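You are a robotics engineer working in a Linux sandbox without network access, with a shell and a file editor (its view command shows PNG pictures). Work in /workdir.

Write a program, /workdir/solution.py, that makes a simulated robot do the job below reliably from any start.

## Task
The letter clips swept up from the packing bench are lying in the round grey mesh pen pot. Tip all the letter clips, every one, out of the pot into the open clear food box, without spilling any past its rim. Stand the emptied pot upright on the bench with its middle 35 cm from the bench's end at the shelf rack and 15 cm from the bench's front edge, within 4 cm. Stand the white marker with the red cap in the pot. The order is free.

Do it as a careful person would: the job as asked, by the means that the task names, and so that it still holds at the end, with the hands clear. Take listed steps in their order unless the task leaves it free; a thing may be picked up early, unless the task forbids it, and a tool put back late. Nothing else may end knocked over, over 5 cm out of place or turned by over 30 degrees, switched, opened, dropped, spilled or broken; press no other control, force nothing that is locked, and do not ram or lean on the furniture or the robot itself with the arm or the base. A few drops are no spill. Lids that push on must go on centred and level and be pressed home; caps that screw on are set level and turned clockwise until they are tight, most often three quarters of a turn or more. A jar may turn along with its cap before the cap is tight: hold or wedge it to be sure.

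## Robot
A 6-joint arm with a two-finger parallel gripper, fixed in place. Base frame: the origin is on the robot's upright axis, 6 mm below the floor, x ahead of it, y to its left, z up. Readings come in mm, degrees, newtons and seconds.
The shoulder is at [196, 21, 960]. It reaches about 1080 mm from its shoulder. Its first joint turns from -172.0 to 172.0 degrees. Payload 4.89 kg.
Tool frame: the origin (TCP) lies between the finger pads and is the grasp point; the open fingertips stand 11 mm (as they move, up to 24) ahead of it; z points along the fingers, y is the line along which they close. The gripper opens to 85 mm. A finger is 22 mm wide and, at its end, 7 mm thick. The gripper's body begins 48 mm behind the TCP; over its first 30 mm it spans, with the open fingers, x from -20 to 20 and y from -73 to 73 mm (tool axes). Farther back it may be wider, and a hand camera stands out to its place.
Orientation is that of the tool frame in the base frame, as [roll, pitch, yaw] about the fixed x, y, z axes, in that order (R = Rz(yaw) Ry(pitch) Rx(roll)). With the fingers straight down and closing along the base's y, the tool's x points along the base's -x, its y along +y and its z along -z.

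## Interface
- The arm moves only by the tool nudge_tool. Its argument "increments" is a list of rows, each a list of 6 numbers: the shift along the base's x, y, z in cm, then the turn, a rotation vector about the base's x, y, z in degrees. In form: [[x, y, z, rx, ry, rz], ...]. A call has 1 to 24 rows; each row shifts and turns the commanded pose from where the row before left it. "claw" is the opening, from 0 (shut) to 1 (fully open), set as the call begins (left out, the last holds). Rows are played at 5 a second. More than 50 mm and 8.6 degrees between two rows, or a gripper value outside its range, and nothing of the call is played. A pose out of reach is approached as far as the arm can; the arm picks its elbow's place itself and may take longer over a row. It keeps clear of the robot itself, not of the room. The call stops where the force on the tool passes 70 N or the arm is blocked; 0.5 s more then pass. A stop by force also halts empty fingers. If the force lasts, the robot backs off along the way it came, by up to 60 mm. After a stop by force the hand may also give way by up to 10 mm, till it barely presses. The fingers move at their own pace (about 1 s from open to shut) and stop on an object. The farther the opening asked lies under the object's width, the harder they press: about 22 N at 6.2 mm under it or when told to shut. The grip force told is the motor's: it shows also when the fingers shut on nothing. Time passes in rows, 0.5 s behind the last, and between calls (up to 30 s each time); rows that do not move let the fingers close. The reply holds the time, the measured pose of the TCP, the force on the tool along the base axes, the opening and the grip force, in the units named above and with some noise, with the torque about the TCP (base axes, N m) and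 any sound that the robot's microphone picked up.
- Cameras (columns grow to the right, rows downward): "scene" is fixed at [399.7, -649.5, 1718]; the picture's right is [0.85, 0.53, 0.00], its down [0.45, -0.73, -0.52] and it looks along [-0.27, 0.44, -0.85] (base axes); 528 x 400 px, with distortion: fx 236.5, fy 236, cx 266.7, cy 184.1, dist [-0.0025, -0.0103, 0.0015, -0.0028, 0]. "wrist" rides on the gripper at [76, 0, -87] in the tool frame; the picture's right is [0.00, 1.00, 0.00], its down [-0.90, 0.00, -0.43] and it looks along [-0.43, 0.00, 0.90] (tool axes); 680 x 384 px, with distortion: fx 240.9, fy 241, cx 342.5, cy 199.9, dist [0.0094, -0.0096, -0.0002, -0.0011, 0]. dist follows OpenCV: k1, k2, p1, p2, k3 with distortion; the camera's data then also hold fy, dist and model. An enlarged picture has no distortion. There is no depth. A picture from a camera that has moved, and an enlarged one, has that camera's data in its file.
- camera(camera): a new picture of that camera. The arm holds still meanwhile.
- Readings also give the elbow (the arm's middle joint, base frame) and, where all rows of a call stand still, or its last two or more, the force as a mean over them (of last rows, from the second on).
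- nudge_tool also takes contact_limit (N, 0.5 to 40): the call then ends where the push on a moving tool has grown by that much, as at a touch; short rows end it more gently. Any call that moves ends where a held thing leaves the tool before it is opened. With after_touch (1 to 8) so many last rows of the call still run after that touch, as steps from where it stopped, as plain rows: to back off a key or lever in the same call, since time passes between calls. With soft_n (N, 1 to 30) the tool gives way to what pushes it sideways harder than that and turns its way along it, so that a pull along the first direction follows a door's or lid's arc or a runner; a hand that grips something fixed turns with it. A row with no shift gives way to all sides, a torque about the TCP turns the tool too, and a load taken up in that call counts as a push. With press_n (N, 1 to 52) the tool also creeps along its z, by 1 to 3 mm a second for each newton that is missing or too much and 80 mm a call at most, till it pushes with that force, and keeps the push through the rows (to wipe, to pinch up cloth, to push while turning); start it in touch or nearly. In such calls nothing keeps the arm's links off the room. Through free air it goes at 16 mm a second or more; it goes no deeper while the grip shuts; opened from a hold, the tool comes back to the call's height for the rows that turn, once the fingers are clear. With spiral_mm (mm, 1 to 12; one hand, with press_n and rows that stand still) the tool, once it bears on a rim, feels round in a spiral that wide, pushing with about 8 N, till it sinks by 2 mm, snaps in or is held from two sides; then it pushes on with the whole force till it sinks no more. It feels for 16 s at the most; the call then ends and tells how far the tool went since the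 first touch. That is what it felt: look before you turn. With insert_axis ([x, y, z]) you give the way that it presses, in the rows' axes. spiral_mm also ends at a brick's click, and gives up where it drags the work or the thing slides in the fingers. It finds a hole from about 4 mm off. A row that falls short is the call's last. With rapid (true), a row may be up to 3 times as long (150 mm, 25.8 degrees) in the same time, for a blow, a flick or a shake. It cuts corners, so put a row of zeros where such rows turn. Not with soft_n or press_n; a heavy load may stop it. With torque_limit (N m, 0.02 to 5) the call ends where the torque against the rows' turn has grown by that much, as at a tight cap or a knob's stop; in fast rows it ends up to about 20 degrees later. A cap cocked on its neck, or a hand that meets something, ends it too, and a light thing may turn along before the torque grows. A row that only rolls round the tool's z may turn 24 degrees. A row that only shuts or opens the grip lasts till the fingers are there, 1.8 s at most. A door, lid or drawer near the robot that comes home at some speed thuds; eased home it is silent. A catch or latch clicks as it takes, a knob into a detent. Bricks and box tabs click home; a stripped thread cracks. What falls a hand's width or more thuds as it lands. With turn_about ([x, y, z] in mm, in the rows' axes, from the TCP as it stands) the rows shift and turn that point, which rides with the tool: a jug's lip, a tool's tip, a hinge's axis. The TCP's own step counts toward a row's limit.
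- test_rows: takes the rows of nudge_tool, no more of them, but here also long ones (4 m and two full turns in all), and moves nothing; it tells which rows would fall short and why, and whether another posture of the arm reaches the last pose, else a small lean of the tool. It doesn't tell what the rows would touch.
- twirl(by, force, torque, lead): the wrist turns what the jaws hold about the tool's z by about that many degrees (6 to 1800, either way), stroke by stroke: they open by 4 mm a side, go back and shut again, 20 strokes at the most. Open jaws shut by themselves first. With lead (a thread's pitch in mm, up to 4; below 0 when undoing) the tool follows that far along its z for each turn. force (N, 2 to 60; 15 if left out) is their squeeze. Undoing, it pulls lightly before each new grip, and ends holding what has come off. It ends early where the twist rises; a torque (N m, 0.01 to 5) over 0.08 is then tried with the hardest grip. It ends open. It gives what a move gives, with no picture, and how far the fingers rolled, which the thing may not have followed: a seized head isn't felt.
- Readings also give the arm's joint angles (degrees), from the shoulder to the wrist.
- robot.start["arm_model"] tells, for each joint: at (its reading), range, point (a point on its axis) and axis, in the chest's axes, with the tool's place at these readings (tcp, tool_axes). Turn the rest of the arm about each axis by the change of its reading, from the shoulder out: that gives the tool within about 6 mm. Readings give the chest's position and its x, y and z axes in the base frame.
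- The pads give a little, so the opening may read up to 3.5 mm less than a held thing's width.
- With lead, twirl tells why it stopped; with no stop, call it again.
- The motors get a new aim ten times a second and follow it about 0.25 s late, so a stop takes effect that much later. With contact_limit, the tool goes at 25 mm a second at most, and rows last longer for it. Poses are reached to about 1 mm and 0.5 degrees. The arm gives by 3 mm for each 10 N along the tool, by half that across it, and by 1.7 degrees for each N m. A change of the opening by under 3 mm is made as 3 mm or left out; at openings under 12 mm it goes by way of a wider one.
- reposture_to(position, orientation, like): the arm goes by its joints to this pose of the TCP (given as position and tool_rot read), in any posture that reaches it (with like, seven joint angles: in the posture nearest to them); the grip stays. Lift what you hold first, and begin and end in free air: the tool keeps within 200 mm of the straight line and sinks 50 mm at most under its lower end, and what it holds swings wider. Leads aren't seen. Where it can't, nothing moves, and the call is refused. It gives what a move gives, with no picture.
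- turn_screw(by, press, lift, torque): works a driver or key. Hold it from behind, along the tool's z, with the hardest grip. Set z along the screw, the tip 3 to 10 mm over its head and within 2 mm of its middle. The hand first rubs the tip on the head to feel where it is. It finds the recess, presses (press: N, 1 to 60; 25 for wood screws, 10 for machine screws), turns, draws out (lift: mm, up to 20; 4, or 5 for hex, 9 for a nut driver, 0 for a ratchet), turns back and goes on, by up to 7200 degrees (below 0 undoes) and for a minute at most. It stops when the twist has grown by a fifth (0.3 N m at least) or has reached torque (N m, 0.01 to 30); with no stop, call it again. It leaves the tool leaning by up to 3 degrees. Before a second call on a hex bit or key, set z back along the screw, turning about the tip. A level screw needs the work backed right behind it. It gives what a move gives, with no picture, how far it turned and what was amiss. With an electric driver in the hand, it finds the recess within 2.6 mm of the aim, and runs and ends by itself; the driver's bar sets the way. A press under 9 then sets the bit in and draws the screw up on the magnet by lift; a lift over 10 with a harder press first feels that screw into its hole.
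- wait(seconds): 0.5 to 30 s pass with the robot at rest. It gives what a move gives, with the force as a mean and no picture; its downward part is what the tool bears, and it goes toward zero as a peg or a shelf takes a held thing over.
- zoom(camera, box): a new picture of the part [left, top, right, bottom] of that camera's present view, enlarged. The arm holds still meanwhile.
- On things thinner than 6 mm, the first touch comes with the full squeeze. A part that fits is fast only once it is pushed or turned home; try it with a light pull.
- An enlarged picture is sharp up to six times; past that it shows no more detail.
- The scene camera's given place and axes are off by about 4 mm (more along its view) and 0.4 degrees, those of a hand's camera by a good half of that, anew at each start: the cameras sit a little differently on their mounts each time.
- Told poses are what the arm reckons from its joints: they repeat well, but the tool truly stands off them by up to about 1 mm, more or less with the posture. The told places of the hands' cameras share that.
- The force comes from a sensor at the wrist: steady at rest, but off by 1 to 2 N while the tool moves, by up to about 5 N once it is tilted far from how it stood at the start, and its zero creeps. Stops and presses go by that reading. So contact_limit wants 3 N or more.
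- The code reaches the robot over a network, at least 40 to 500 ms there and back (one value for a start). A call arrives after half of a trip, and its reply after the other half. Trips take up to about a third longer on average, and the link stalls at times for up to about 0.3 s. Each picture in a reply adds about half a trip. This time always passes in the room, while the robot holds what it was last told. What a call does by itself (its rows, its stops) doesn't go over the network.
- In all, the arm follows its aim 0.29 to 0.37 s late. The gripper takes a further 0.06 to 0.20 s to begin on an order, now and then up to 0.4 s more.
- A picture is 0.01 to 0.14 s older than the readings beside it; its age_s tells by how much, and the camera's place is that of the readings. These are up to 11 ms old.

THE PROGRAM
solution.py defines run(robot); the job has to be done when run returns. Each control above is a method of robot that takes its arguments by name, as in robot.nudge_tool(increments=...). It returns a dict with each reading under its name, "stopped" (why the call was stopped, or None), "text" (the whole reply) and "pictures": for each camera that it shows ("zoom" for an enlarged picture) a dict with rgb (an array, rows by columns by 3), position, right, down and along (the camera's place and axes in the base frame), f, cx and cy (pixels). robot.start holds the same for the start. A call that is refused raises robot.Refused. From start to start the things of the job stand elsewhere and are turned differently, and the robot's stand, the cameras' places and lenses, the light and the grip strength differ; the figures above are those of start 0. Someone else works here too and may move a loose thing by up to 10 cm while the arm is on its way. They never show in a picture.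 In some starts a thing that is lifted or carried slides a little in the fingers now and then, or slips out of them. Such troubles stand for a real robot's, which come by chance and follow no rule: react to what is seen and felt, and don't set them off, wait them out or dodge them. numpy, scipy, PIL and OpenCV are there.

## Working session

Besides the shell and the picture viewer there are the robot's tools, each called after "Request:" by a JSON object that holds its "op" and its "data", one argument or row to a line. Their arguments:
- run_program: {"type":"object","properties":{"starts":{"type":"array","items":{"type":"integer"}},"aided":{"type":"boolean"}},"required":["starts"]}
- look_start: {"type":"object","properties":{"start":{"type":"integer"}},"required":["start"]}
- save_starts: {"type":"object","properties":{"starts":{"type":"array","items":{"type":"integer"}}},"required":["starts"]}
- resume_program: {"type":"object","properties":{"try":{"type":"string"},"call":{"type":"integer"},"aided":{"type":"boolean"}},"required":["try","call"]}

Start 0 reads:
time_s: 0.0
position: [243.1, -302.6, 1301.9]
tool_rot: [180.0, 0.0, -180.0]
contact_force: [0.0, 0.0, 0.0]
wrist_torque: [0.0, 0.0, 0.0]
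grip_width: 85.2
finger_force: 0.1
joint angles: [-81.1, -16.8, 0.0, 79.9, 63.2, 90.0, -81.1]
elbow: [47.8, 122.1, 1367.0]
chest position: [0.1, 0.1, 960.0]
chest axes: [[1.0, 0.0004, 0.0], [-0.0004, 1.0, 0.0], [0.0, 0.0, 1.0]]
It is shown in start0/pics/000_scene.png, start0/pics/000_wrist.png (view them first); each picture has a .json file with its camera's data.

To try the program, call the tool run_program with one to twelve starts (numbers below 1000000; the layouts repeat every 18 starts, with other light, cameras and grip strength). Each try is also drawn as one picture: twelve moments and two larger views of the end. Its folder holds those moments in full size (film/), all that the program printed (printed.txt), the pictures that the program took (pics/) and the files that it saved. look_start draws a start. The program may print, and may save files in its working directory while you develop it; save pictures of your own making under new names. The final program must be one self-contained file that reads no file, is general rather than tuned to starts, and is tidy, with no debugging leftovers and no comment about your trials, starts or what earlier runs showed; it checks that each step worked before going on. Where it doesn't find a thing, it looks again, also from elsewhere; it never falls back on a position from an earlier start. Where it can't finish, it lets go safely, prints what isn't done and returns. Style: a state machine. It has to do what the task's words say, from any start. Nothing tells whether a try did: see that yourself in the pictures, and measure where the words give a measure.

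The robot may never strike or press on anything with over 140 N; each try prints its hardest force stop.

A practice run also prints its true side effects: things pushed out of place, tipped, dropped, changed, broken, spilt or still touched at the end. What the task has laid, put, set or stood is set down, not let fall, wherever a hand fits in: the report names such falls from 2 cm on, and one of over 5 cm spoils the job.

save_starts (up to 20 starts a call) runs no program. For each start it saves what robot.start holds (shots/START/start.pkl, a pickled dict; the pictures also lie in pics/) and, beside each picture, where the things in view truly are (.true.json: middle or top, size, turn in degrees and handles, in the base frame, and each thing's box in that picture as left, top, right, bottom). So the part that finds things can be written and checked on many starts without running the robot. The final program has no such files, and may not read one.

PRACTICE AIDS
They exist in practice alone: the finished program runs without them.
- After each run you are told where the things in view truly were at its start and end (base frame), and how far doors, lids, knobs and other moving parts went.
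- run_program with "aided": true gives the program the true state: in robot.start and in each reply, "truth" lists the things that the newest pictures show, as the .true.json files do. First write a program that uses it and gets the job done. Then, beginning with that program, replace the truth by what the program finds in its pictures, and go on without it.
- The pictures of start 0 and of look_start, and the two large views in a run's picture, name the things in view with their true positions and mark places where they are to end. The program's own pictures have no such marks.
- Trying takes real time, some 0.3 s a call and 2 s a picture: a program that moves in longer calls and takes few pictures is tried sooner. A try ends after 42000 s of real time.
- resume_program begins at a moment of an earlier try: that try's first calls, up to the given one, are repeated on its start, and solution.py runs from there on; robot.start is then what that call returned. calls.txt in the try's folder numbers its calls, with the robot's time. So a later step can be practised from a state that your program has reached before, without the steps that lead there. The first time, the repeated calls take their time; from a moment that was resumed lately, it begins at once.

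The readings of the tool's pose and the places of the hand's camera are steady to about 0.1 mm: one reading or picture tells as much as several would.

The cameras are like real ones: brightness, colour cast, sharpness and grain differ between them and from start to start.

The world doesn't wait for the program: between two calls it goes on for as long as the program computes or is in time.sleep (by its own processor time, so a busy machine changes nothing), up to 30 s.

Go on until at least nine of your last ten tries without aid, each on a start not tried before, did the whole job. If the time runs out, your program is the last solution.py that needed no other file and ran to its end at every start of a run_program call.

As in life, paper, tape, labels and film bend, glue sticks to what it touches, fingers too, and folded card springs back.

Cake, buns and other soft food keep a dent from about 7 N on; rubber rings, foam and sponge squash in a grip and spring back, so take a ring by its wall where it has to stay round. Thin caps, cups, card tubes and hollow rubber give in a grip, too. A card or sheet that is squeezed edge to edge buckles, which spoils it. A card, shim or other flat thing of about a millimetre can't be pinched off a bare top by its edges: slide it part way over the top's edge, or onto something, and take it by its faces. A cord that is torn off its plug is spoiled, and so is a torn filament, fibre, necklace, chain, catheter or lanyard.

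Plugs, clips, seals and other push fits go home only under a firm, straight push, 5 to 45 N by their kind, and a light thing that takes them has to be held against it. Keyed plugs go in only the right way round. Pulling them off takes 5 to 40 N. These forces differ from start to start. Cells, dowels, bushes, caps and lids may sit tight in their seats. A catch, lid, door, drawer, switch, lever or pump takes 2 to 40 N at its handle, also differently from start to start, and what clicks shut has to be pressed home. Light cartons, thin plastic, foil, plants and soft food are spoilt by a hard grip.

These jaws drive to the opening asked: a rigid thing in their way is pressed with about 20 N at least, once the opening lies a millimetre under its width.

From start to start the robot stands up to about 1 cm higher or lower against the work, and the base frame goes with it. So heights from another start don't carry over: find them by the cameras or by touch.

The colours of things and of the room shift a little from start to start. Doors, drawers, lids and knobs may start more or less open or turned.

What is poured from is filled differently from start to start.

View /workdir/start0/pics/000_scene.png

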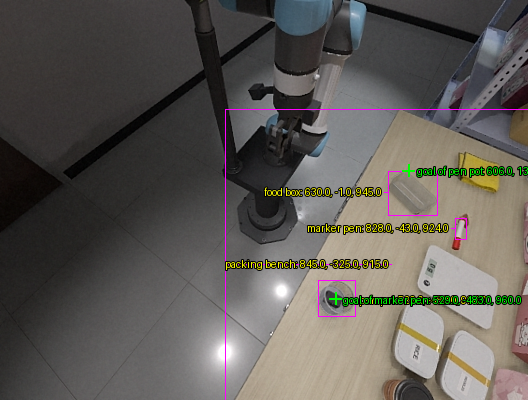

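View /workdir/start0/pics/000_wrist.png

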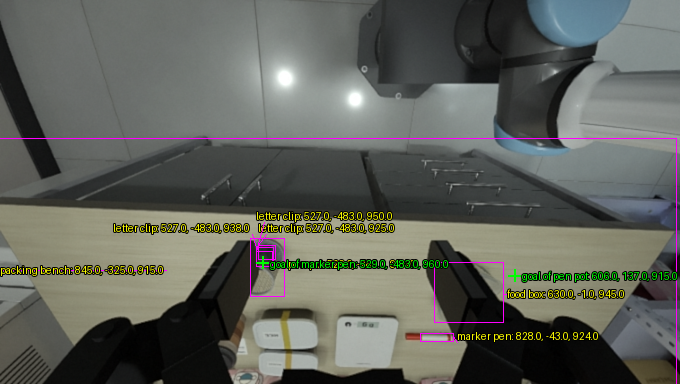

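```bash
cd /workdir; ls -laR . | head -50; cat start0/pics/*.json; nproc; python3 -c "import cv2, scipy, numpy; print(cv2.__version__, scipy.__version__, numpy.__version__)"; pip list 2>/dev/null
```

```text
.:
total 16
drwxr-xr-x  4 agent agent 4096 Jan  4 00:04 .
drwxr-xr-x 22 root  root  4096 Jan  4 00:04 ..
drwxr-xr-x  2 agent agent 4096 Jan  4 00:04 pics
drwxr-xr-x  3 agent agent 4096 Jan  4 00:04 start0

./pics:
total 8
drwxr-xr-x 2 agent agent 4096 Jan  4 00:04 .
drwxr-xr-x 4 agent agent 4096 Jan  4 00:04 ..

./start0:
total 12
drwxr-xr-x 3 agent agent 4096 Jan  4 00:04 .
drwxr-xr-x 4 agent agent 4096 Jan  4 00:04 ..
drwxr-xr-x 2 agent agent 4096 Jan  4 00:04 pics

./start0/pics:
total 608
drwxr-xr-x 2 agent agent   4096 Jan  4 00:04 .
drwxr-xr-x 3 agent agent   4096 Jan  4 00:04 ..
-rw-r--r-- 1 agent agent    273 Jan  1  1970 000_scene.json
-rw-r--r-- 1 agent agent 302035 Jan  1  1970 000_scene.png
-rw-r--r-- 1 agent agent    271 Jan  1  1970 000_wrist.json
-rw-r--r-- 1 agent agent 299688 Jan  1  1970 000_wrist.png
{"position": [399.7, -649.5, 1718.0], "right": [0.8505, 0.526, 0.0], "down": [0.4491, -0.7262, -0.5204], "along": [-0.2737, 0.4426, -0.8539], "f": 236.5, "cx": 266.7, "cy": 184.1, "fy": 236.0, "dist": [-0.0025, -0.0103, 0.0015, -0.0028, 0], "model": "radial", "age_s": 0.1}{"position": [167.7, -302.6, 1390.0], "right": [-0.0019, 1.0, 0.0], "down": [0.9023, 0.0018, 0.4312], "along": [0.4312, 0.0009, -0.9023], "f": 240.9, "cx": 342.5, "cy": 199.9, "fy": 241.0, "dist": [0.0094, -0.0096, -0.0002, -0.0011, 0], "model": "radial", "age_s": 0.092}2
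4.12.0 1.16.1 2.3.5
```

Request:
{"op": "save_starts", "data": {
  "starts": [0,1,2,3,4,5,6,7,8,9,10,11,12,13,14,15,16,17]
}}

```text
shots/0: start.pkl, pics/000_scene.true.json, pics/000_wrist.true.json
shots/1: start.pkl, pics/000_scene.true.json, pics/000_wrist.true.json
shots/2: start.pkl, pics/000_scene.true.json, pics/000_wrist.true.json
shots/3: start.pkl, pics/000_scene.true.json, pics/000_wrist.true.json
shots/4: start.pkl, pics/000_scene.true.json, pics/000_wrist.true.json
shots/5: start.pkl, pics/000_scene.true.json, pics/000_wrist.true.json
shots/6: start.pkl, pics/000_scene.true.json, pics/000_wrist.true.json
shots/7: start.pkl, pics/000_scene.true.json, pics/000_wrist.true.json
shots/8: start.pkl, pics/000_scene.true.json, pics/000_wrist.true.json
shots/9: start.pkl, pics/000_scene.true.json, pics/000_wrist.true.json
shots/10: start.pkl, pics/000_scene.true.json, pics/000_wrist.true.json
shots/11: start.pkl, pics/000_scene.true.json, pics/000_wrist.true.json
shots/12: start.pkl, pics/000_scene.true.json, pics/000_wrist.true.json
shots/13: start.pkl, pics/000_scene.true.json, pics/000_wrist.true.json
shots/14: start.pkl, pics/000_scene.true.json, pics/000_wrist.true.json
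shots/15: start.pkl, pics/000_scene.true.json, pics/000_wrist.true.json
shots/16: start.pkl, pics/000_scene.true.json, pics/000_wrist.true.json
shots/17: start.pkl, pics/000_scene.true.json, pics/000_wrist.true.json
```

```bash
cd /workdir; ls shots/0 shots/0/pics; cat shots/0/pics/*.true.json; python3 -c "
import pickle
d=pickle.load(open('shots/0/start.pkl','rb'))
for k,v in d.items():
    if k!='pictures': print(k,v)
for k,v in d['pictures'].items():
    print(k,{a:(b if a!='rgb' else b.shape) for a,b in v.items()})
"
```

```text
shots/0:
pics
start.pkl

shots/0/pics:
000_scene.json
000_scene.png
000_scene.true.json
000_wrist.json
000_wrist.png
000_wrist.true.json
{"time_s": 0.0, "things": [{"name": "pen pot", "centre": [529.0, -483.0, 964.0], "size": [80.0, 80.0, 98.0], "yaw": 94.0, "tilt": 0, "foot_top_z": [915.0, 1013.0], "box": [318, 280, 355, 316]}, {"name": "food box", "centre": [630.0, -1.0, 945.0], "size": [162.0, 90.0, 61.0], "yaw": -27.0, "tilt": 0, "foot_top_z": [915.0, 976.0], "box": [388, 171, 437, 215]}, {"name": "letter clip", "centre": [527.0, -483.0, 925.0], "size": [36.0, 44.0, 12.0], "yaw": 94.0, "tilt": 0, "foot_top_z": [919.0, 931.0]}, {"name": "letter clip", "centre": [527.0, -483.0, 938.0], "size": [36.0, 44.0, 12.0], "yaw": 94.0, "tilt": 0, "foot_top_z": [932.0, 943.0]}, {"name": "letter clip", "centre": [527.0, -483.0, 950.0], "size": [36.0, 44.0, 12.0], "yaw": 94.0, "tilt": 0, "foot_top_z": [945.0, 956.0]}, {"name": "packing bench", "top": [845.0, -325.0, 915.0], "size": [1560.0, 780.0], "yaw": -93.0, "box": [225, 109, 558, 414]}, {"name": "marker pen", "centre": [828.0, -43.0, 924.0], "size": [18.0, 18.0, 119.0], "yaw": -3.0, "tilt": 90, "foot_top_z": [915.0, 933.0], "box": [455, 218, 466, 239]}]}{"time_s": 0.0, "things": [{"name": "pen pot",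 "centre": [529.0, -483.0, 964.0], "size": [80.0, 80.0, 98.0], "yaw": 94.0, "tilt": 0, "foot_top_z": [915.0, 1013.0], "box": [250, 238, 284, 296]}, {"name": "food box", "centre": [630.0, -1.0, 945.0], "size": [162.0, 90.0, 61.0], "yaw": -27.0, "tilt": 0, "foot_top_z": [915.0, 976.0], "box": [434, 262, 503, 322]}, {"name": "letter clip", "centre": [527.0, -483.0, 925.0], "size": [36.0, 44.0, 12.0], "yaw": 94.0, "tilt": 0, "foot_top_z": [919.0, 931.0], "box": [258, 245, 275, 259]}, {"name": "letter clip", "centre": [527.0, -483.0, 938.0], "size": [36.0, 44.0, 12.0], "yaw": 94.0, "tilt": 0, "foot_top_z": [932.0, 943.0], "box": [256, 247, 273, 263]}, {"name": "letter clip", "centre": [527.0, -483.0, 950.0], "size": [36.0, 44.0, 12.0], "yaw": 94.0, "tilt": 0, "foot_top_z": [945.0, 956.0], "box": [256, 251, 272, 266]}, {"name": "packing bench", "top": [845.0, -325.0, 915.0], "size": [1560.0, 780.0], "yaw": -93.0, "box": [-15, 138, 676, 403]}, {"name": "marker pen", "centre": [828.0, -43.0, 924.0], "size": [18.0, 18.0, 119.0], "yaw": -3.0, "tilt": 90, "foot_top_z": [915.0, 933.0], "box": [420, 333, 453, 341]}]}stopped None
text time_s: 0.0
position: [243.1, -302.6, 1301.9]
tool_rot: [180.0, 0.0, -180.0]
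contact_force: [0.0, 0.0, 0.0]
wrist_torque: [0.0, 0.0, 0.0]
grip_width: 85.2
finger_force: 0.1
joint angles: [-81.1, -16.8, 0.0, 79.9, 63.2, 90.0, -81.1]
elbow: [47.8, 122.1, 1367.0]
chest position: [0.1, 0.1, 960.0]
chest axes: [[1.0, 0.0004, 0.0], [-0.0004, 1.0, 0.0], [0.0, 0.0, 1.0]]
time_s 0.0
position [243.1, -302.6, 1301.9]
tool_rot [180.0, 0.0, -180.0]
contact_force [0.0, 0.0, 0.0]
wrist_torque [0.0, 0.0, 0.0]
grip_width 85.2
finger_force 0.1
joint angles [-81.1, -16.8, 0.0, 79.9, 63.2, 90.0, -81.1]
elbow [47.8, 122.1, 1367.0]
chest position [0.1, 0.1, 960.0]
chest axes [[1.0, 0.0004, 0.0], [-0.0004, 1.0, 0.0], [0.0, 0.0, 1.0]]
arm_model {'at': [-81.11, -16.77, 0.0, 79.92, 63.2, 89.98, -81.13], 'range': [[-170.0, 170.0], [-95.0, 112.0], [0.0, 0.0], [2.0, 164.0], [-66.0, 273.0], [-170.0, 170.0], [-175.0, 175.0]], 'point': [[60.0, 0.0, 0.0], [196.3, 21.3, 0.0], [196.3, 21.3, 0.0], [48.0, 122.2, 406.9], [102.0, -223.3, 584.0], [227.5, -203.7, 584.0], [243.0, -302.6, 484.1]], 'axis': [[0.0, 0.0, 1.0], [0.988, 0.1545, 0.0], [0.0, 0.0, 0.0], [0.988, 0.1545, 0.0], [-0.988, -0.1545, 0.0], [-0.1545, 0.988, -0.0008], [0.0004, -0.0008, -1.0]], 'slides': [False, False, False, False, False, False, False], 'tcp': [243.0, -302.7, 342.0], 'tool_axes': [[-1.0, -0.0003, -0.0004], [-0.0003, 1.0, -0.0008], [0.0004, -0.0008, -1.0]]}
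scene {'position': array([ 399.7, -649.5, 1718. ]), 'right': array([0.8505, 0.526 , 0.    ]), 'down': array([ 0.4491, -0.7262, -0.5204]), 'along': array([-0.2737,  0.4426, -0.8539]), 'f': 236.5, 'cx': 266.7, 'cy': 184.1, 'fy': 236.0, 'dist': array([-0.0025, -0.0103,  0.0015, -0.0028,  0.    ]), 'model': 'radial', 'age_s': 0.1, 'rgb': (400, 528, 3)}
wrist {'position': array([ 167.7, -302.6, 1390. ]), 'right': array([-0.0019,  1.    ,  0.    ]), 'down': array([0.9023, 0.0018, 0.4312]), 'along': array([ 4.312e-01,  9.000e-04, -9.023e-01]), 'f': 240.9, 'cx': 342.5, 'cy': 199.9, 'fy': 241.0, 'dist': array([ 0.0094, -0.0096, -0.0002, -0.0011,  0.    ]), 'model': 'radial', 'age_s': 0.092, 'rgb': (384, 680, 3)}
```

```bash
cd /workdir; python3 -c "
import cv2,numpy as np
ims=[cv2.imread(f'shots/{i}/pics/000_scene.png') for i in range(18)]
print([i.shape for i in ims])
for i,m in enumerate(ims): cv2.putText(m,str(i),(5,25),0,0.8,(0,255,0),2)
for k in range(2):
  s=ims[9*k:9*k+9]
  cv2.imwrite(f'pics/scenes{k}.png',np.vstack([np.hstack(s[3*r:3*r+3]) for r in range(3)]))
"
```

```text
[(400, 528, 3), (400, 528, 3), (400, 528, 3), (400, 528, 3), (400, 528, 3), (400, 528, 3), (400, 528, 3), (400, 528, 3), (400, 528, 3), (400, 528, 3), (400, 528, 3), (400, 528, 3), (400, 528, 3), (400, 528, 3), (400, 528, 3), (400, 528, 3), (400, 528, 3), (400, 528, 3)]
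```

View /workdir/pics/scenes0.png

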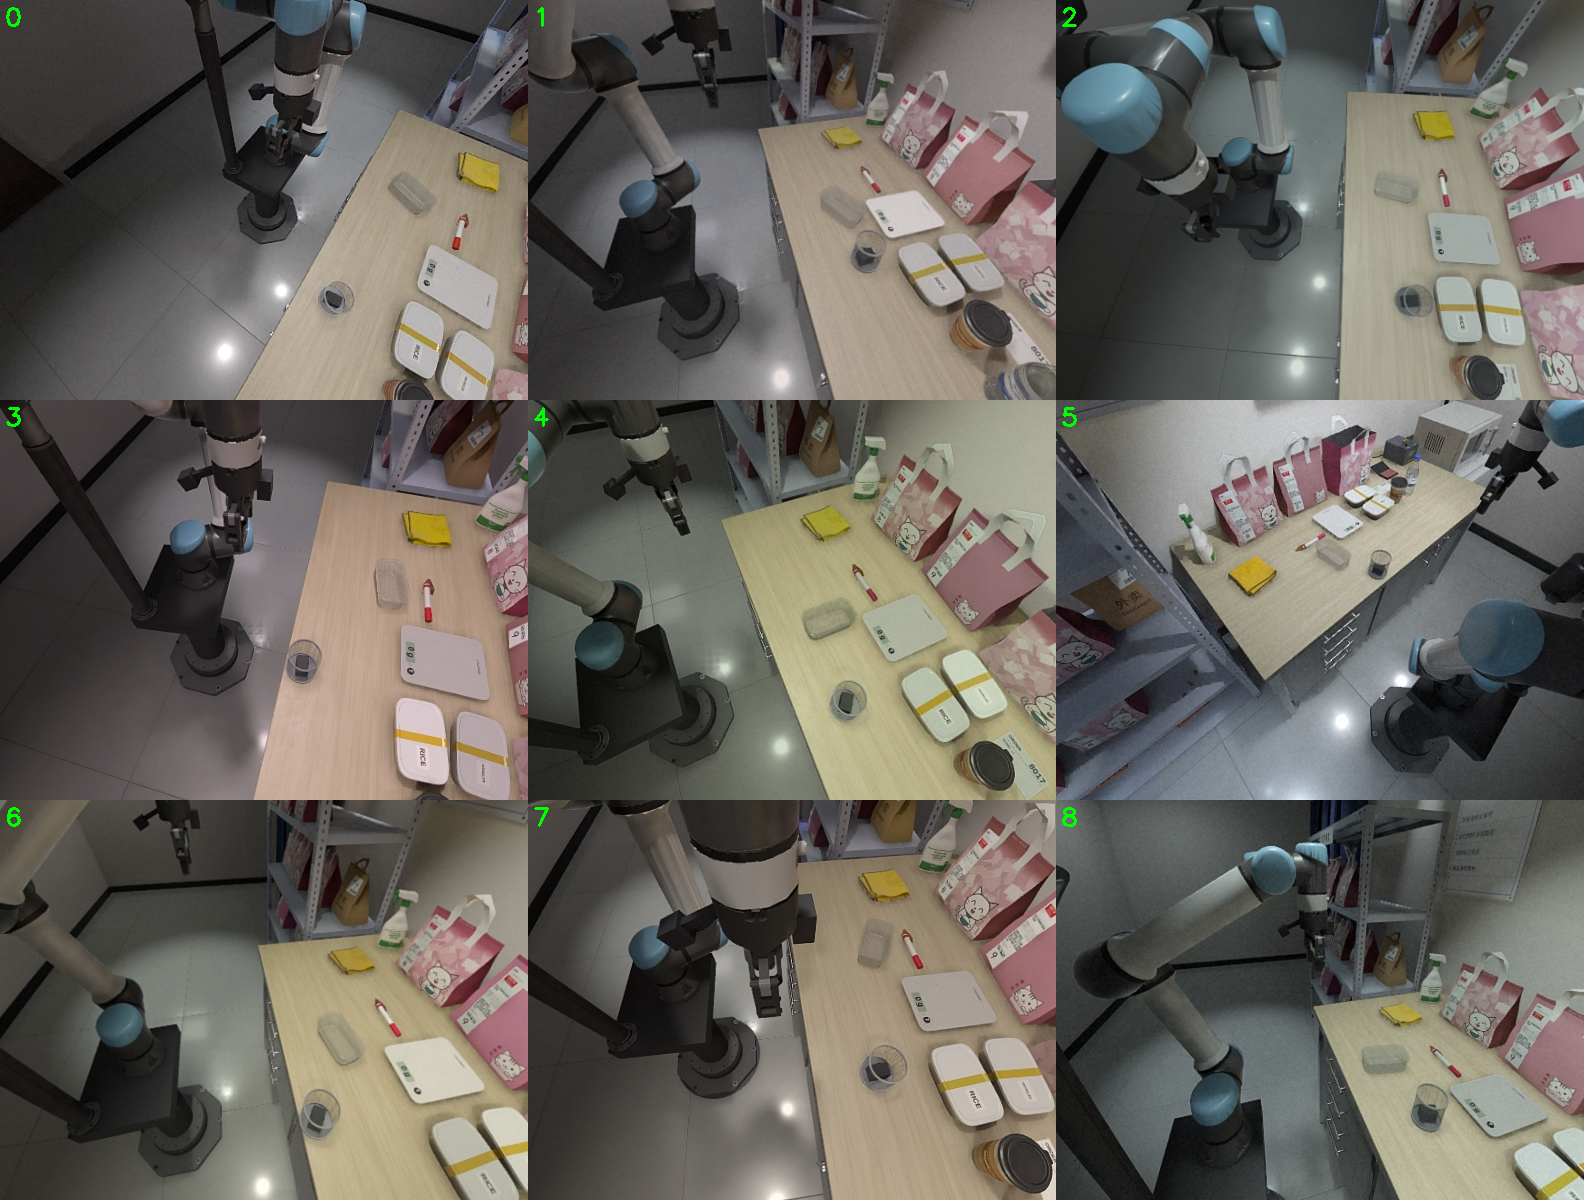

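View /workdir/pics/scenes1.png

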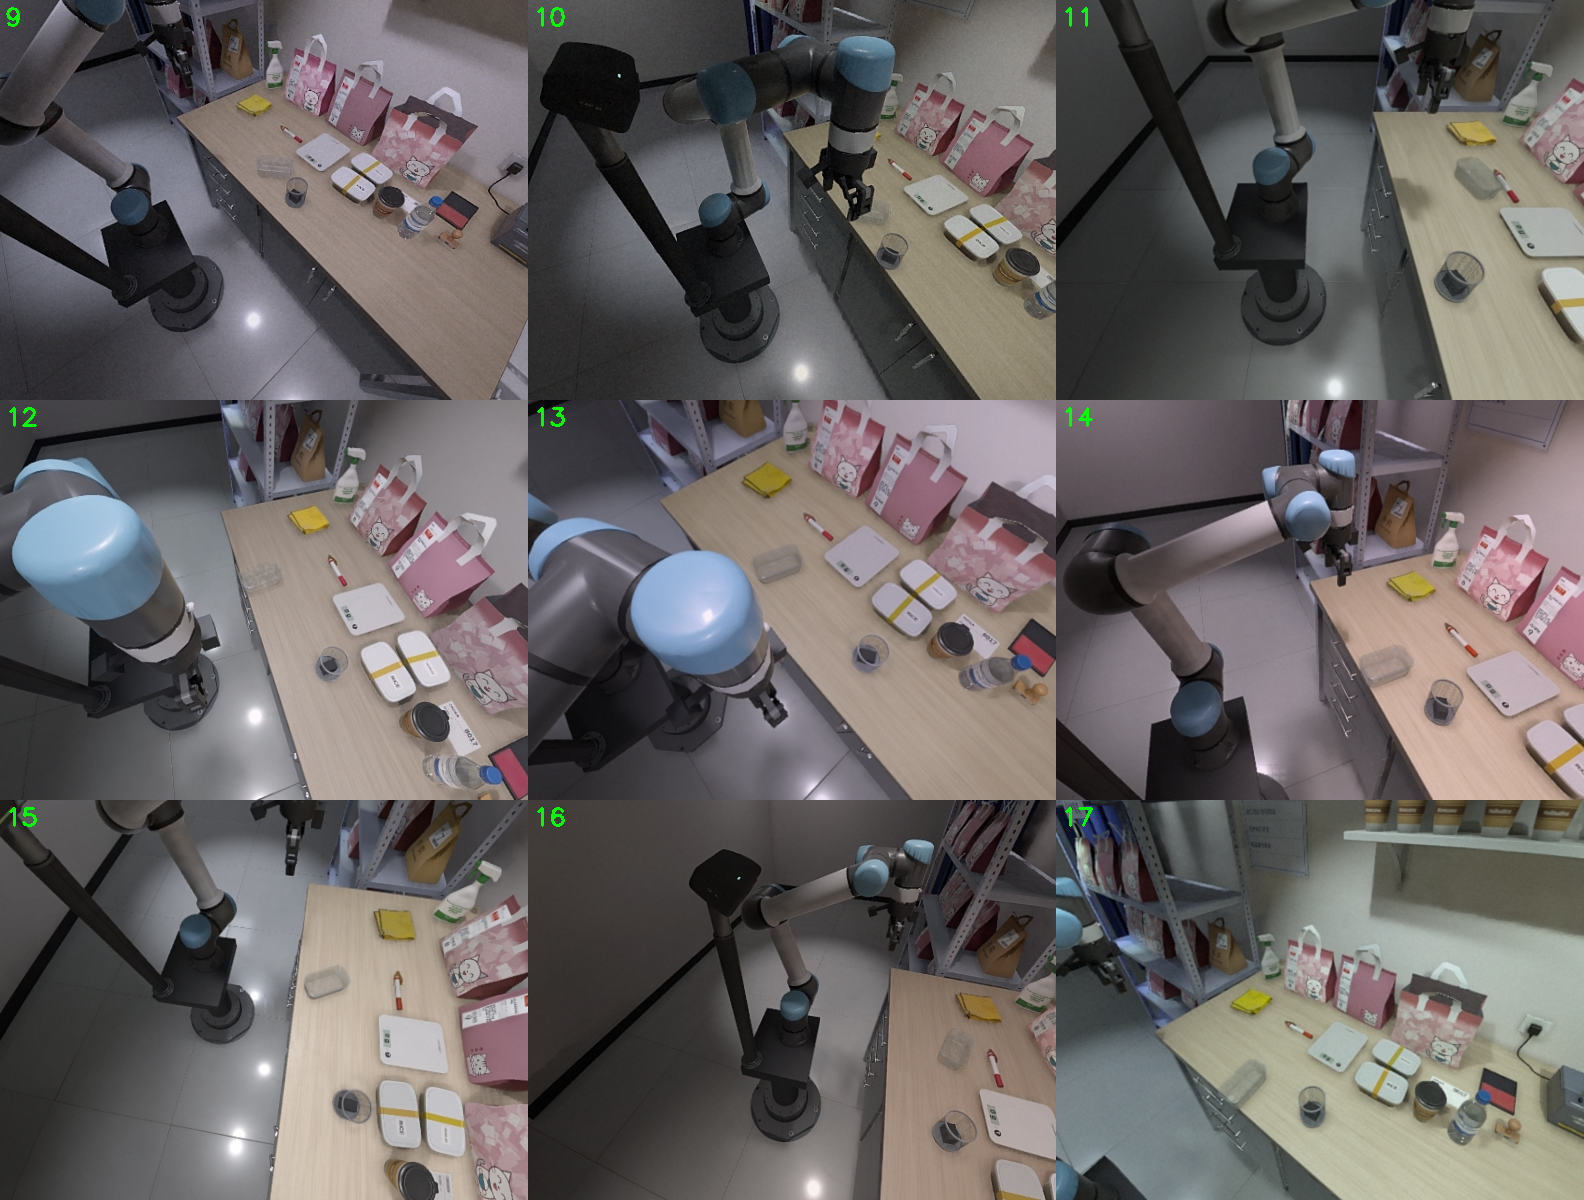

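```bash
cd /workdir; python3 -c "
import json,pickle,numpy as np
for i in range(18):
    d=pickle.load(open(f'shots/{i}/start.pkl','rb'))
    t={}
    for c in ('scene','wrist'):
        for x in json.load(open(f'shots/{i}/pics/000_{c}.true.json'))['things']:
            t[(x['name'],tuple(x.get('centre',x.get('top'))))]=x
    print('==',i,d['position'],d['tool_rot'],d['joint angles'],d['pictures']['scene']['position'],d['pictures']['scene']['along'],d['pictures']['scene']['f'],d['pictures']['wrist']['f'],d['chest position'])
    for x in t.values(): print('   ',x['name'],x.get('centre',x.get('top')),x['size'],x['yaw'],x.get('tilt'))
"
```

```text
== 0 [243.1, -302.6, 1301.9] [180.0, 0.0, -180.0] [-81.1, -16.8, 0.0, 79.9, 63.2, 90.0, -81.1] [ 399.7 -649.5 1718. ] [-0.2737  0.4426 -0.8539] 236.5 240.9 [0.1, 0.1, 960.0]
    pen pot [529.0, -483.0, 964.0] [80.0, 80.0, 98.0] 94.0 0
    food box [630.0, -1.0, 945.0] [162.0, 90.0, 61.0] -27.0 0
    letter clip [527.0, -483.0, 925.0] [36.0, 44.0, 12.0] 94.0 0
    letter clip [527.0, -483.0, 938.0] [36.0, 44.0, 12.0] 94.0 0
    letter clip [527.0, -483.0, 950.0] [36.0, 44.0, 12.0] 94.0 0
    packing bench [845.0, -325.0, 915.0] [1560.0, 780.0] -93.0 None
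    marker pen [828.0, -43.0, 924.0] [18.0, 18.0, 119.0] -3.0 90
== 1 [366.3, -127.1, 1357.7] [179.9, -0.2, -179.6] [-46.3, -15.4, 0.0, 69.4, 53.7, 90.1, -46.7] [ 400.2 -649.1 1558.3] [ 0.2031  0.7019 -0.6827] 238.0 240.9 [0.0, 0.1, 960.0]
    pen pot [694.0, -364.0, 964.0] [80.0, 80.0, 98.0] 90.0 0
    food box [699.0, -177.0, 945.0] [162.0, 90.0, 61.0] -64.0 0
    letter clip [692.0, -364.0, 950.0] [36.0, 44.0, 12.0] 90.0 0
    packing bench [906.0, -334.0, 915.0] [1560.0, 780.0] -92.0 None
    marker pen [884.0, -53.0, 924.0] [18.0, 18.0, 119.0] -2.0 90
== 2 [192.6, -337.3, 1280.8] [-179.9, -0.1, -179.9] [-90.2, -16.8, 0.0, 83.4, 66.7, 90.1, -90.3] [ 400.  -499.4 1716.7] [-0.0219  0.4624 -0.8864] 234.1 240.9 [0.1, 0.1, 960.0]
    pen pot [666.0, -471.0, 963.0] [80.0, 80.0, 98.0] 95.0 0
    food box [654.0, -95.0, 944.0] [162.0, 90.0, 61.0] -14.0 0
    letter clip [664.0, -472.0, 924.0] [36.0, 44.0, 12.0] 95.0 0
    letter clip [664.0, -472.0, 936.0] [36.0, 44.0, 12.0] 95.0 0
    letter clip [664.0, -472.0, 949.0] [36.0, 44.0, 12.0] 95.0 0
    packing bench [874.0, -355.0, 914.0] [1560.0, 780.0] -91.0 None
    marker pen [849.0, -74.0, 923.0] [18.0, 18.0, 119.0] -1.0 90
== 3 [300.9, -245.1, 1308.8] [180.0, 0.0, -180.0] [-68.4, -17.6, 0.0, 79.3, 61.7, 90.0, -68.4] [ 399.9 -649.3 1716.9] [-0.0774  0.5675 -0.8197] 306.0 240.9 [0.0, -0.0, 960.0]
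    pen pot [454.0, -351.0, 963.0] [80.0, 80.0, 98.0] -179.0 0
    food box [703.0, -64.0, 944.0] [162.0, 90.0, 61.0] -88.0 0
    letter clip [454.0, -353.0, 924.0] [36.0, 44.0, 12.0] -179.0 0
    letter clip [454.0, -353.0, 936.0] [36.0, 44.0, 12.0] -179.0 0
    letter clip [454.0, -353.0, 949.0] [36.0, 44.0, 12.0] -179.0 0
    packing bench [818.0, -373.0, 914.0] [1560.0, 780.0] -97.0 None
    marker pen [822.0, -91.0, 923.0] [18.0, 18.0, 119.0] -7.0 90Traceback (most recent call last):
  File "<string>", line 10, in <module>
    for x in t.values(): print('   ',x['name'],x.get('centre',x.get('top')),x['size'],x['yaw'],x.get('tilt'))
                                                                            ~^^^^^^^^
KeyError: 'size'
```

```bash
cd /workdir; cat > tools_truth.py <<'E'
import json,pickle,numpy as np
def truth(i):
    t={}
    for c in ('scene','wrist'):
        for x in json.load(open(f'/workdir/shots/{i}/pics/000_{c}.true.json'))['things']:
            t[(x['name'],tuple(x.get('centre',x.get('top',[]))))]=x
    return list(t.values())
E
python3 -c "
from tools_truth import *
for i in range(18):
    d=pickle.load(open(f'shots/{i}/start.pkl','rb'))
    T=truth(i)
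    print('==',i,d['position'],d['tool_rot'],d['pictures']['scene']['position'],d['pictures']['scene']['f'],d['pictures']['wrist']['f'])
    b=[x for x in T if x['name']=='packing bench'][0]
    a=np.radians(b['yaw']+90); u=np.array([np.cos(a),np.sin(a)]); v=np.array([-u[1],u[0]])
    c=np.array(b['top'][:2])-390*u+780*v
    print('    bench',b['top'],b['size'],b['yaw'],'corner',c.round(),'goal',(c+150*u-350*v).round(), 'clips',sum(x['name']=='letter clip' for x in T))
    for x in T:
        if x['name'] in('letter clip','packing bench'): continue
        if 'size' not in x: print('   ',x); continue
        p=np.array(x['centre'][:2])-c
        print('   ',x['name'],x.get('centre'),x['size'],x['yaw'],' front/end',round(p@u),round(-p@v))
"
```

```text
== 0 [243.1, -302.6, 1301.9] [180.0, 0.0, -180.0] [ 399.7 -649.5 1718. ] 236.5 240.9
    bench [845.0, -325.0, 915.0] [1560.0, 780.0] -93.0 corner [496. 474.] goal [628. 117.] clips 3
    pen pot [529.0, -483.0, 964.0] [80.0, 80.0, 98.0] 94.0  front/end 83 954
    food box [630.0, -1.0, 945.0] [162.0, 90.0, 61.0] -27.0  front/end 158 468
    marker pen [828.0, -43.0, 924.0] [18.0, 18.0, 119.0] -3.0  front/end 358 499
== 1 [366.3, -127.1, 1357.7] [179.9, -0.2, -179.6] [ 400.2 -649.1 1558.3] 238.0 240.9
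    bench [906.0, -334.0, 915.0] [1560.0, 780.0] -92.0 corner [543. 459.] goal [681. 104.] clips 1
    pen pot [694.0, -364.0, 964.0] [80.0, 80.0, 98.0] 90.0  front/end 179 817
    food box [699.0, -177.0, 945.0] [162.0, 90.0, 61.0] -64.0  front/end 178 630
    marker pen [884.0, -53.0, 924.0] [18.0, 18.0, 119.0] -2.0  front/end 358 500
== 2 [192.6, -337.3, 1280.8] [-179.9, -0.1, -179.9] [ 400.  -499.4 1716.7] 234.1 240.9
    bench [874.0, -355.0, 914.0] [1560.0, 780.0] -91.0 corner [498. 432.] goal [642.  79.] clips 3
    pen pot [666.0, -471.0, 963.0] [80.0, 80.0, 98.0] 95.0  front/end 184 900
    food box [654.0, -95.0, 944.0] [162.0, 90.0, 61.0] -14.0  front/end 165 524
    marker pen [849.0, -74.0, 923.0] [18.0, 18.0, 119.0] -1.0  front/end 360 499
== 3 [300.9, -245.1, 1308.8] [180.0, 0.0, -180.0] [ 399.9 -649.3 1716.9] 306.0 240.9
    bench [818.0, -373.0, 914.0] [1560.0, 780.0] -97.0 corner [526. 449.] goal [632.  83.] clips 3
    pen pot [454.0, -351.0, 963.0] [80.0, 80.0, 98.0] -179.0  front/end 26 803
    food box [703.0, -64.0, 944.0] [162.0, 90.0, 61.0] -88.0  front/end 238 487
    marker pen [822.0, -91.0, 923.0] [18.0, 18.0, 119.0] -7.0  front/end 360 500
    {'name': 'clip tail', 'centre': [454.0, -349.0, 955.0], 'handles': [[454.0, -370.0, 956.0]], 'moves': 'turns', 'axis': [1.0, 0.02, 0.0], 'pivot': [454.0, -351.0, 951.0], 'now': -0.0, 'shut_open': [0.0, 22.0], 'box': [279, 201, 301, 215]}
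== 4 [387.7, 21.0, 1304.9] [180.0, 0.0, 180.0] [ 400.3 -499.3 1718.7] 276.3 240.9
    bench [869.0, -413.0, 916.0] [1560.0, 780.0] -95.0 corner [548. 398.] goal [667.  36.] clips 3
    pen pot [586.0, -431.0, 965.0] [80.0, 80.0, 98.0] -43.0  front/end 110 823
    food box [669.0, -205.0, 946.0] [162.0, 90.0, 61.0] -5.0  front/end 173 590
    marker pen [862.0, -131.0, 925.0] [18.0, 18.0, 119.0] -5.0  front/end 358 500
== 5 [329.5, -204.7, 1335.6] [180.0, 0.0, 180.0] [ 220.5  499.5 1715.1] 241.3 240.9
    bench [898.0, -314.0, 912.0] [1560.0, 780.0] -91.0 corner [522. 473.] goal [666. 120.] clips 1
    pen pot [550.0, -119.0, 961.0] [80.0, 80.0, 98.0] 108.0  front/end 39 591
    food box [731.0, -28.0, 942.0] [162.0, 90.0, 61.0] 3.0  front/end 218 497
    marker pen [874.0, -33.0, 921.0] [18.0, 18.0, 119.0] -1.0  front/end 361 499
== 6 [332.2, 201.5, 1363.4] [180.0, 0.0, -180.0] [ 400.1 -499.1 1559.3] 231.6 240.9
    bench [923.0, -386.0, 916.0] [1560.0, 780.0] -93.0 corner [574. 413.] goal [706.  56.] clips 3
    pen pot [554.0, -349.0, 965.0] [80.0, 80.0, 98.0] 143.0  front/end 20 762
    food box [696.0, -159.0, 946.0] [162.0, 90.0, 61.0] 99.0  front/end 151 565
    marker pen [907.0, -104.0, 925.0] [18.0, 18.0, 119.0] -3.0  front/end 359 499
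== 7 [386.7, -312.5, 1260.2] [180.0, 0.0, -180.0] [ 400.1 -499.4 1544.1] 255.6 240.9
    bench [868.0, -299.0, 901.0] [1560.0, 780.0] -89.0 corner [464. 474.] goal [621. 127.] clips 3
    pen pot [614.0, -382.0, 950.0] [80.0, 80.0, 98.0] 93.0  front/end 135 859
    food box [707.0, -5.0, 931.0] [162.0, 90.0, 61.0] 64.0  front/end 234 483
    marker pen [833.0, -19.0, 910.0] [18.0, 18.0, 119.0] 1.0  front/end 360 499
    {'name': 'clip tail', 'centre': [616.0, -381.0, 942.0], 'handles': [[595.0, -382.0, 944.0]], 'moves': 'turns', 'axis': [0.05, -1.0, 0.0], 'pivot': [614.0, -382.0, 939.0], 'now': -0.0, 'shut_open': [0.0, 22.0], 'box': [299, 238, 316, 256]}
== 8 [367.6, 122.9, 1307.3] [179.9, 0.1, 180.0] [ 220.3 -499.  1548.7] 235.8 240.9
    bench [859.0, -270.0, 905.0] [1560.0, 780.0] -91.0 corner [483. 517.] goal [627. 164.] clips 1
    pen pot [625.0, -158.0, 954.0] [80.0, 80.0, 98.0] -110.0  front/end 154 672
    food box [605.0, 56.0, 935.0] [162.0, 90.0, 61.0] 170.0  front/end 130 458
    marker pen [833.0, 10.0, 914.0] [18.0, 18.0, 119.0] -1.0  front/end 359 500
== 9 [382.4, 67.4, 1350.9] [180.0, 0.0, -180.0] [ 220.4 -649.3 1708.8] 237.4 240.9
    bench [900.0, -194.0, 906.0] [1560.0, 780.0] -83.0 corner [418. 533.] goal [609. 204.] clips 3
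    pen pot [613.0, -249.0, 955.0] [80.0, 80.0, 98.0] 12.0  front/end 98 800
    food box [625.0, -81.0, 936.0] [162.0, 90.0, 61.0] 140.0  front/end 131 634
    marker pen [836.0, 81.0, 915.0] [18.0, 18.0, 119.0] 7.0  front/end 360 499
== 10 [292.8, -373.2, 1310.3] [-180.0, 0.0, 180.0] [  50.4 -649.2 1704.1] 257.6 240.9
    bench [917.0, -338.0, 901.0] [1560.0, 780.0] -92.0 corner [554. 455.] goal [692. 100.] clips 1
    pen pot [539.0, -391.0, 950.0] [80.0, 80.0, 98.0] -145.0  front/end 14 846
    food box [584.0, -209.0, 931.0] [162.0, 90.0, 61.0] -39.0  front/end 53 663
    marker pen [896.0, -57.0, 910.0] [18.0, 18.0, 119.0] -2.0  front/end 359 500
    {'name': 'clip tail', 'centre': [538.0, -389.0, 942.0], 'handles': [[550.0, -406.0, 943.0]], 'moves': 'turns', 'axis': [0.81, 0.58, 0.0], 'pivot': [539.0, -391.0, 939.0], 'now': -0.0, 'shut_open': [0.0, 22.0], 'box': [324, 230, 344, 250]}
== 11 [470.7, -62.1, 1252.4] [180.0, 0.0, 180.0] [ 220.  -649.2 1547.2] 266.1 240.9
    bench [874.0, -294.0, 904.0] [1560.0, 780.0] -91.0 corner [498. 493.] goal [642. 140.] clips 3
    pen pot [538.0, -358.0, 953.0] [80.0, 80.0, 98.0] -163.0  front/end 55 850
    food box [743.0, -3.0, 934.0] [162.0, 90.0, 61.0] -75.0  front/end 254 491
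    marker pen [847.0, -13.0, 913.0] [18.0, 18.0, 119.0] -1.0  front/end 358 500
    {'name': 'clip tail', 'centre': [537.0, -356.0, 945.0], 'handles': [[543.0, -376.0, 946.0]], 'moves': 'turns', 'axis': [0.95, 0.3, 0.0], 'pivot': [538.0, -358.0, 942.0], 'now': -0.0, 'shut_open': [0.0, 22.0], 'box': [153, 164, 187, 187]}
    {'name': 'clip tail', 'centre': [537.0, -356.0, 932.0], 'handles': [[543.0, -376.0, 934.0]], 'moves': 'turns', 'axis': [0.95, 0.3, 0.0], 'pivot': [538.0, -358.0, 929.0], 'now': -0.0, 'shut_open': [0.0, 22.0], 'box': [180, 161, 191, 177]}
    {'name': 'clip tail', 'centre': [537.0, -356.0, 919.0], 'handles': [[543.0, -376.0, 921.0]], 'moves': 'turns', 'axis': [0.95, 0.3, 0.0], 'pivot': [538.0, -358.0, 916.0], 'now': -0.0, 'shut_open': [0.0, 22.0], 'box': [184, 159, 195, 176]}
== 12 [333.6, -355.4, 1306.8] [180.0, 0.0, -179.9] [ 400.2 -499.3 1706.9] 242.3 240.9
    bench [901.0, -323.0, 904.0] [1560.0, 780.0] -93.0 corner [552. 476.] goal [684. 119.] clips 1
    pen pot [663.0, -373.0, 953.0] [80.0, 80.0, 98.0] 89.0  front/end 155 842
    food box [578.0, 19.0, 934.0] [162.0, 90.0, 61.0] -177.0  front/end 50 455
    marker pen [886.0, -41.0, 913.0] [18.0, 18.0, 119.0] -3.0  front/end 360 499
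== 13 [396.8, -395.2, 1264.0] [-179.9, 0.1, -180.0] [ 400.4 -499.5 1714.3] 275.3 240.9
    bench [921.0, -285.0, 911.0] [1560.0, 780.0] -87.0 corner [491. 474.] goal [659. 132.] clips 3
    pen pot [679.0, -460.0, 960.0] [80.0, 80.0, 98.0] 36.0  front/end 139 942
    food box [653.0, -66.0, 942.0] [162.0, 90.0, 61.0] 166.0  front/end 134 547
    marker pen [875.0, -6.0, 920.0] [18.0, 18.0, 119.0] 3.0  front/end 359 499
    {'name': 'clip tail', 'centre': [681.0, -462.0, 952.0], 'handles': [[668.0, -445.0, 954.0]], 'moves': 'turns', 'axis': [-0.81, -0.59, 0.0], 'pivot': [679.0, -460.0, 949.0], 'now': -0.0, 'shut_open': [0.0, 22.0], 'box': [299, 263, 324, 281]}
== 14 [471.8, 99.7, 1251.8] [180.0, 0.0, -179.9] [ 220.4 -499.1 1712.8] 301.9 240.9
    bench [945.0, -275.0, 910.0] [1560.0, 780.0] -89.0 corner [541. 498.] goal [698. 151.] clips 3
    pen pot [680.0, -187.0, 958.0] [80.0, 80.0, 98.0] 149.0  front/end 127 687
    food box [598.0, -20.0, 940.0] [162.0, 90.0, 61.0] -178.0  front/end 48 519
    marker pen [911.0, 5.0, 918.0] [18.0, 18.0, 119.0] 1.0  front/end 361 499
== 15 [387.5, 19.4, 1324.0] [180.0, -0.1, 179.9] [ 399.9 -499.5 1707. ] 230.6 240.9
    bench [872.0, -366.0, 904.0] [1560.0, 780.0] -90.0 corner [482. 414.] goal [632.  64.] clips 3
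    pen pot [656.0, -497.0, 953.0] [80.0, 80.0, 98.0] 83.0  front/end 174 911
    food box [566.0, -111.0, 934.0] [162.0, 90.0, 61.0] -152.0  front/end 84 525
    marker pen [844.0, -85.0, 913.0] [18.0, 18.0, 119.0] 0.0  front/end 362 499
== 16 [374.6, 102.7, 1289.7] [-180.0, 0.0, -179.8] [ 219.7 -649.1 1709.2] 236.7 240.9
    bench [841.0, -340.0, 906.0] [1560.0, 780.0] -95.0 corner [520. 471.] goal [639. 109.] clips 3
    pen pot [612.0, -334.0, 955.0] [80.0, 80.0, 98.0] 4.0  front/end 161 794
    food box [692.0, -26.0, 936.0] [162.0, 90.0, 61.0] 63.0  front/end 214 480
    marker pen [834.0, -58.0, 915.0] [18.0, 18.0, 119.0] -5.0  front/end 358 500
== 17 [436.1, 186.3, 1281.0] [-180.0, 0.1, -180.0] [ 220.8 -649.5 1703.5] 247.0 240.9
    bench [846.0, -447.0, 900.0] [1560.0, 780.0] -96.0 corner [540. 369.] goal [652.   6.] clips 3
    pen pot [565.0, -412.0, 949.0] [80.0, 80.0, 98.0] 0.0  front/end 107 775
    food box [526.0, -163.0, 930.0] [162.0, 90.0, 61.0] 179.0  front/end 42 531
    marker pen [847.0, -165.0, 909.0] [18.0, 18.0, 119.0] -6.0  front/end 362 499
```

```bash
cd /workdir; cat > base.py <<'E'
import numpy as np, cv2, pickle
from scipy.spatial.transform import Rotation as Rot

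def tool_frame(az, lean):
    """camera side faces azimuth az when vertical; lean>0 swings the fingers toward az."""
    return Rot.from_euler('z', az, degrees=True) * Rot.from_euler('y', -lean, degrees=True) * Rot.from_euler('x', 180, degrees=True)

class Arm:
    def __init__(s, robot):
        s.r = robot; s.last = robot.start
        s.p = np.array(robot.start['position'], float)
        s.R = Rot.from_euler('xyz', robot.start['tool_rot'], degrees=True)
    def move(s, p=None, R=None, step=40, turn=8, **kw):
        p = s.p if p is None else np.array(p, float); R = s.R if R is None else R
        rv = (R * s.R.inv()).as_rotvec(degrees=True); d = p - s.p
        n = int(max(1, np.ceil(np.linalg.norm(d) / step), np.ceil(np.linalg.norm(rv) / turn)))
        rows = [list(d / n / 10) + list(rv / n)] * n
        for i in range(0, n, 24):
            s.last = s.r.nudge_tool(increments=rows[i:i + 24], **kw)
        s.p, s.R = p, R
        print(s.last['text'].replace('\n', ' | '), list(s.last['pictures']))
        return s.last
E
cat base.py > solution.py; cat >> solution.py <<'E'
def proj(pic,P):
    d=np.array(P)-pic['position']; z=d@pic['along']
    return pic['cx']+pic['f']*(d@pic['right'])/z, pic['cy']+pic['f']*(d@pic['down'])/z
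def run(robot):
    a=Arm(robot)
    T={t['name']:t for t in robot.start['truth']}
    sc=robot.start['pictures']['scene']
    def zoom(cam,pic,P,w):
        u,v=proj(pic,P); r=robot.zoom(camera=cam,box=[int(u-w),int(v-w),int(u+w),int(v+w)])
        z=r['pictures']['zoom']; print({k:(v if k!='rgb' else v.shape) for k,v in z.items()}, r['text'])
    zoom('scene',sc,a.p+[0,0,70],60)
    for n in ('pen pot','food box','marker pen'): zoom('scene',sc,T[n]['centre'],35)
    a.move([640,-200,1300],tool_frame(180,0))
    w=robot.camera(camera='wrist')['pictures']['wrist']
    for n in ('pen pot','food box','marker pen'): zoom('wrist',w,T[n]['centre'],60)
    robot.zoom(camera='wrist',box=[0,0,340,240])
    robot.zoom(camera='wrist',box=[0,0,680,384])
    robot.camera(camera='scene')
E
```

```text
(no output)
```

Request:
{"op": "run_program", "data": {
  "starts": [0],
  "aided": true
}}

```text
start 0: the program crashed; ended at 4 s after 7 calls; force stops 0; side effects: none; picture: runs/002_start0/film.png
truly, at the start (base frame, mm): pen pot middle [529.0, -483.0, 964.0], turned 94.0 degrees; food box middle [630.0, -1.0, 945.0], turned -27.0 degrees; letter clip middle [527.0, -483.0, 925.0], turned 94.0 degrees; letter clip middle [527.0, -483.0, 938.0], turned 94.0 degrees; letter clip middle [527.0, -483.0, 950.0], turned 94.0 degrees; packing bench top [845.0, -325.0, 915.0], turned -93.0 degrees; marker pen middle [828.0, -43.0, 924.0], turned -3.0 degrees
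truly, at the end (base frame, mm): pen pot middle [529.0, -483.0, 964.0], turned 94.0 degrees; food box middle [630.0, -1.0, 945.0], turned -27.0 degrees; letter clip middle [527.0, -483.0, 925.0], turned 94.0 degrees; letter clip middle [527.0, -483.0, 938.0], turned 94.0 degrees; letter clip middle [527.0, -483.0, 950.0], turned 94.0 degrees; packing bench top [845.0, -325.0, 915.0], turned -93.0 degrees; marker pen middle [828.0, -43.0, 924.0], turned -3.0 degrees; kitchen scale tare button middle [761.0, -286.0, 934.0], slid to -0.0 (shut 0.0, open 2.0); kitchen scale middle [849.0, -235.0, 924.0], turned -93.0 degrees; marker cap middle [827.0, -95.0, 924.0], turned -3.0 degrees
truly, parts that move: kitchen scale tare button slides from 0 (shut) to 2 (open) mm: -0 at the start, -0 to -0 on the way, -0 at the end
 0.    ]), 'down': array([ 0.4491, -0.7262, -0.5204]), 'along': array([-0.2737,  0.4426, -0.8539]), 'f': 778.3, 'cx': 185.8, 'cy': 429.0, 'age_s': 0.094, 'rgb': (399, 528, 3)} 3.29 times; it has an f, cx and cy of its own
{'position': array([ 399.7, -649.5, 1718. ]), 'right': array([0.8505, 0.526 , 0.    ]), 'down': array([ 0.4491, -0.7262, -0.5204]), 'along': array([-0.2737,  0.4426, -0.8539]), 'f': 1334.2, 'cx': -124.5, 'cy': -446.3, 'age_s': 0.091, 'rgb': (399, 528, 3)} 5.64 times; it has an f, cx and cy of its own
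{'position': array([ 399.7, -649.5, 1718. ]), 'right': array([0.8505, 0.526 , 0.    ]), 'down': array([ 0.4491, -0.7262, -0.5204]), 'along': array([-0.2737,  0.4426, -0.8539]), 'f': 1334.2, 'cx': -552.2, 'cy': 149.9, 'age_s': 0.111, 'rgb': (399, 528, 3)} 5.64 times; it has an f, cx and cy of its own
{'position': array([ 399.7, -649.5, 1718. ]), 'right': array([0.8505, 0.526 , 0.    ]), 'down': array([ 0.4491, -0.7262, -0.5204]), 'along': array([-0.2737,  0.4426, -0.8539]), 'f': 1318.6, 'cx': -838.5, 'cy': -65.9, 'age_s': 0.118, 'rgb': (399, 528, 3)} 5.58 times; it has an f, cx and cy of its own
time_s: 3.4 | position: [639.9, -199.8, 1300.1] | tool_rot: [-179.9, -0.1, -180.0] | contact_force: [-0.7, 0.4, -0.4] | wrist_torque: [-0.06, -0.09, 0.02] | grip_width: 85.2 | finger_force: 0.2 | joint angles: [-31.6, 21.2, 0.0, 40.5, 61.7, 90.1, -31.6] | elbow: [194.1, -74.1, 1356.2] | joints allow a turn about the tool's z of: [200.0, -140.0] | chest position: [0.1, 0.2, 960.0] | chest axes: [[1.0, 0.0001, 0.0], [-0.0001, 1.0, -0.0001], [0.0, 0.0001, 1.0]] []
Traceback (most recent call last):
  File "solution.py", line 37, in run
    for n in ('pen pot','food box','marker pen'): zoom('wrist',w,T[n]['centre'],60)
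                                                  ~~~~^^^^^^^^^^^^^^^^^^^^^^^^^^^^^
  File "solution.py", line 31, in zoom
    u,v=proj(pic,P); r=robot.zoom(camera=cam,box=[int(u-w),int(v-w),int(u+w),int(v+w)])
                       ~~~~~~~~~~^^^^^^^^^^^^^^^^^^^^^^^^^^^^^^^^^^^^^^^^^^^^^^^^^^^^^^
Refused: -1 is not a number from 0 to 384
```

```bash
cd /workdir; ls runs runs/002_start0 runs/002_start0/*/; cat runs/002_start0/calls.txt; cat > tile.py <<'E'
import sys,cv2,numpy as np
def tile(ims,out,cols=2,w=None):
    ims=[cv2.imread(i) if isinstance(i,str) else i for i in ims]
    if w: ims=[cv2.resize(i,(w,int(i.shape[0]*w/i.shape[1])),interpolation=cv2.INTER_AREA) for i in ims]
    H=max(i.shape[0] for i in ims);W=max(i.shape[1] for i in ims)
    rows=(len(ims)+cols-1)//cols
    o=np.zeros((rows*H,cols*W,3),np.uint8)
    for k,i in enumerate(ims):
        if i.ndim==2: i=i[...,None]
        o[k//cols*H:k//cols*H+i.shape[0],k%cols*W:k%cols*W+i.shape[1]]=i
    cv2.imwrite(out,o)
if __name__=='__main__':
    tile(sys.argv[3:],'/workdir/pics/t.png',int(sys.argv[1]),int(sys.argv[2]) or None)
E
python3 tile.py 3 0 $(ls runs/002_start0/pics/*.png | grep -v 000_)
```

```text
runs:
002_start0

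runs/002_start0:
calls.txt
film
film.png
pics
printed.txt
solution.py

runs/002_start0/film/:
00_0s.png
01_0s.png
02_0s.png
03_0s.png
04_0s.png
05_0s.png
06_4s.png
07_4s.png
08_4s.png
09_4s.png
10_4s.png
11_4s.png

runs/002_start0/pics/:
000_scene.json
000_scene.png
000_wrist.json
000_wrist.png
001_zoom.json
001_zoom.png
002_zoom.json
002_zoom.png
003_zoom.json
003_zoom.png
004_zoom.json
004_zoom.png
006_wrist.json
006_wrist.png
1 0.1 s zoom
2 0.2 s zoom
3 0.3 s zoom
4 0.5 s zoom
5 3.4 s nudge_tool
6 3.5 s camera
```

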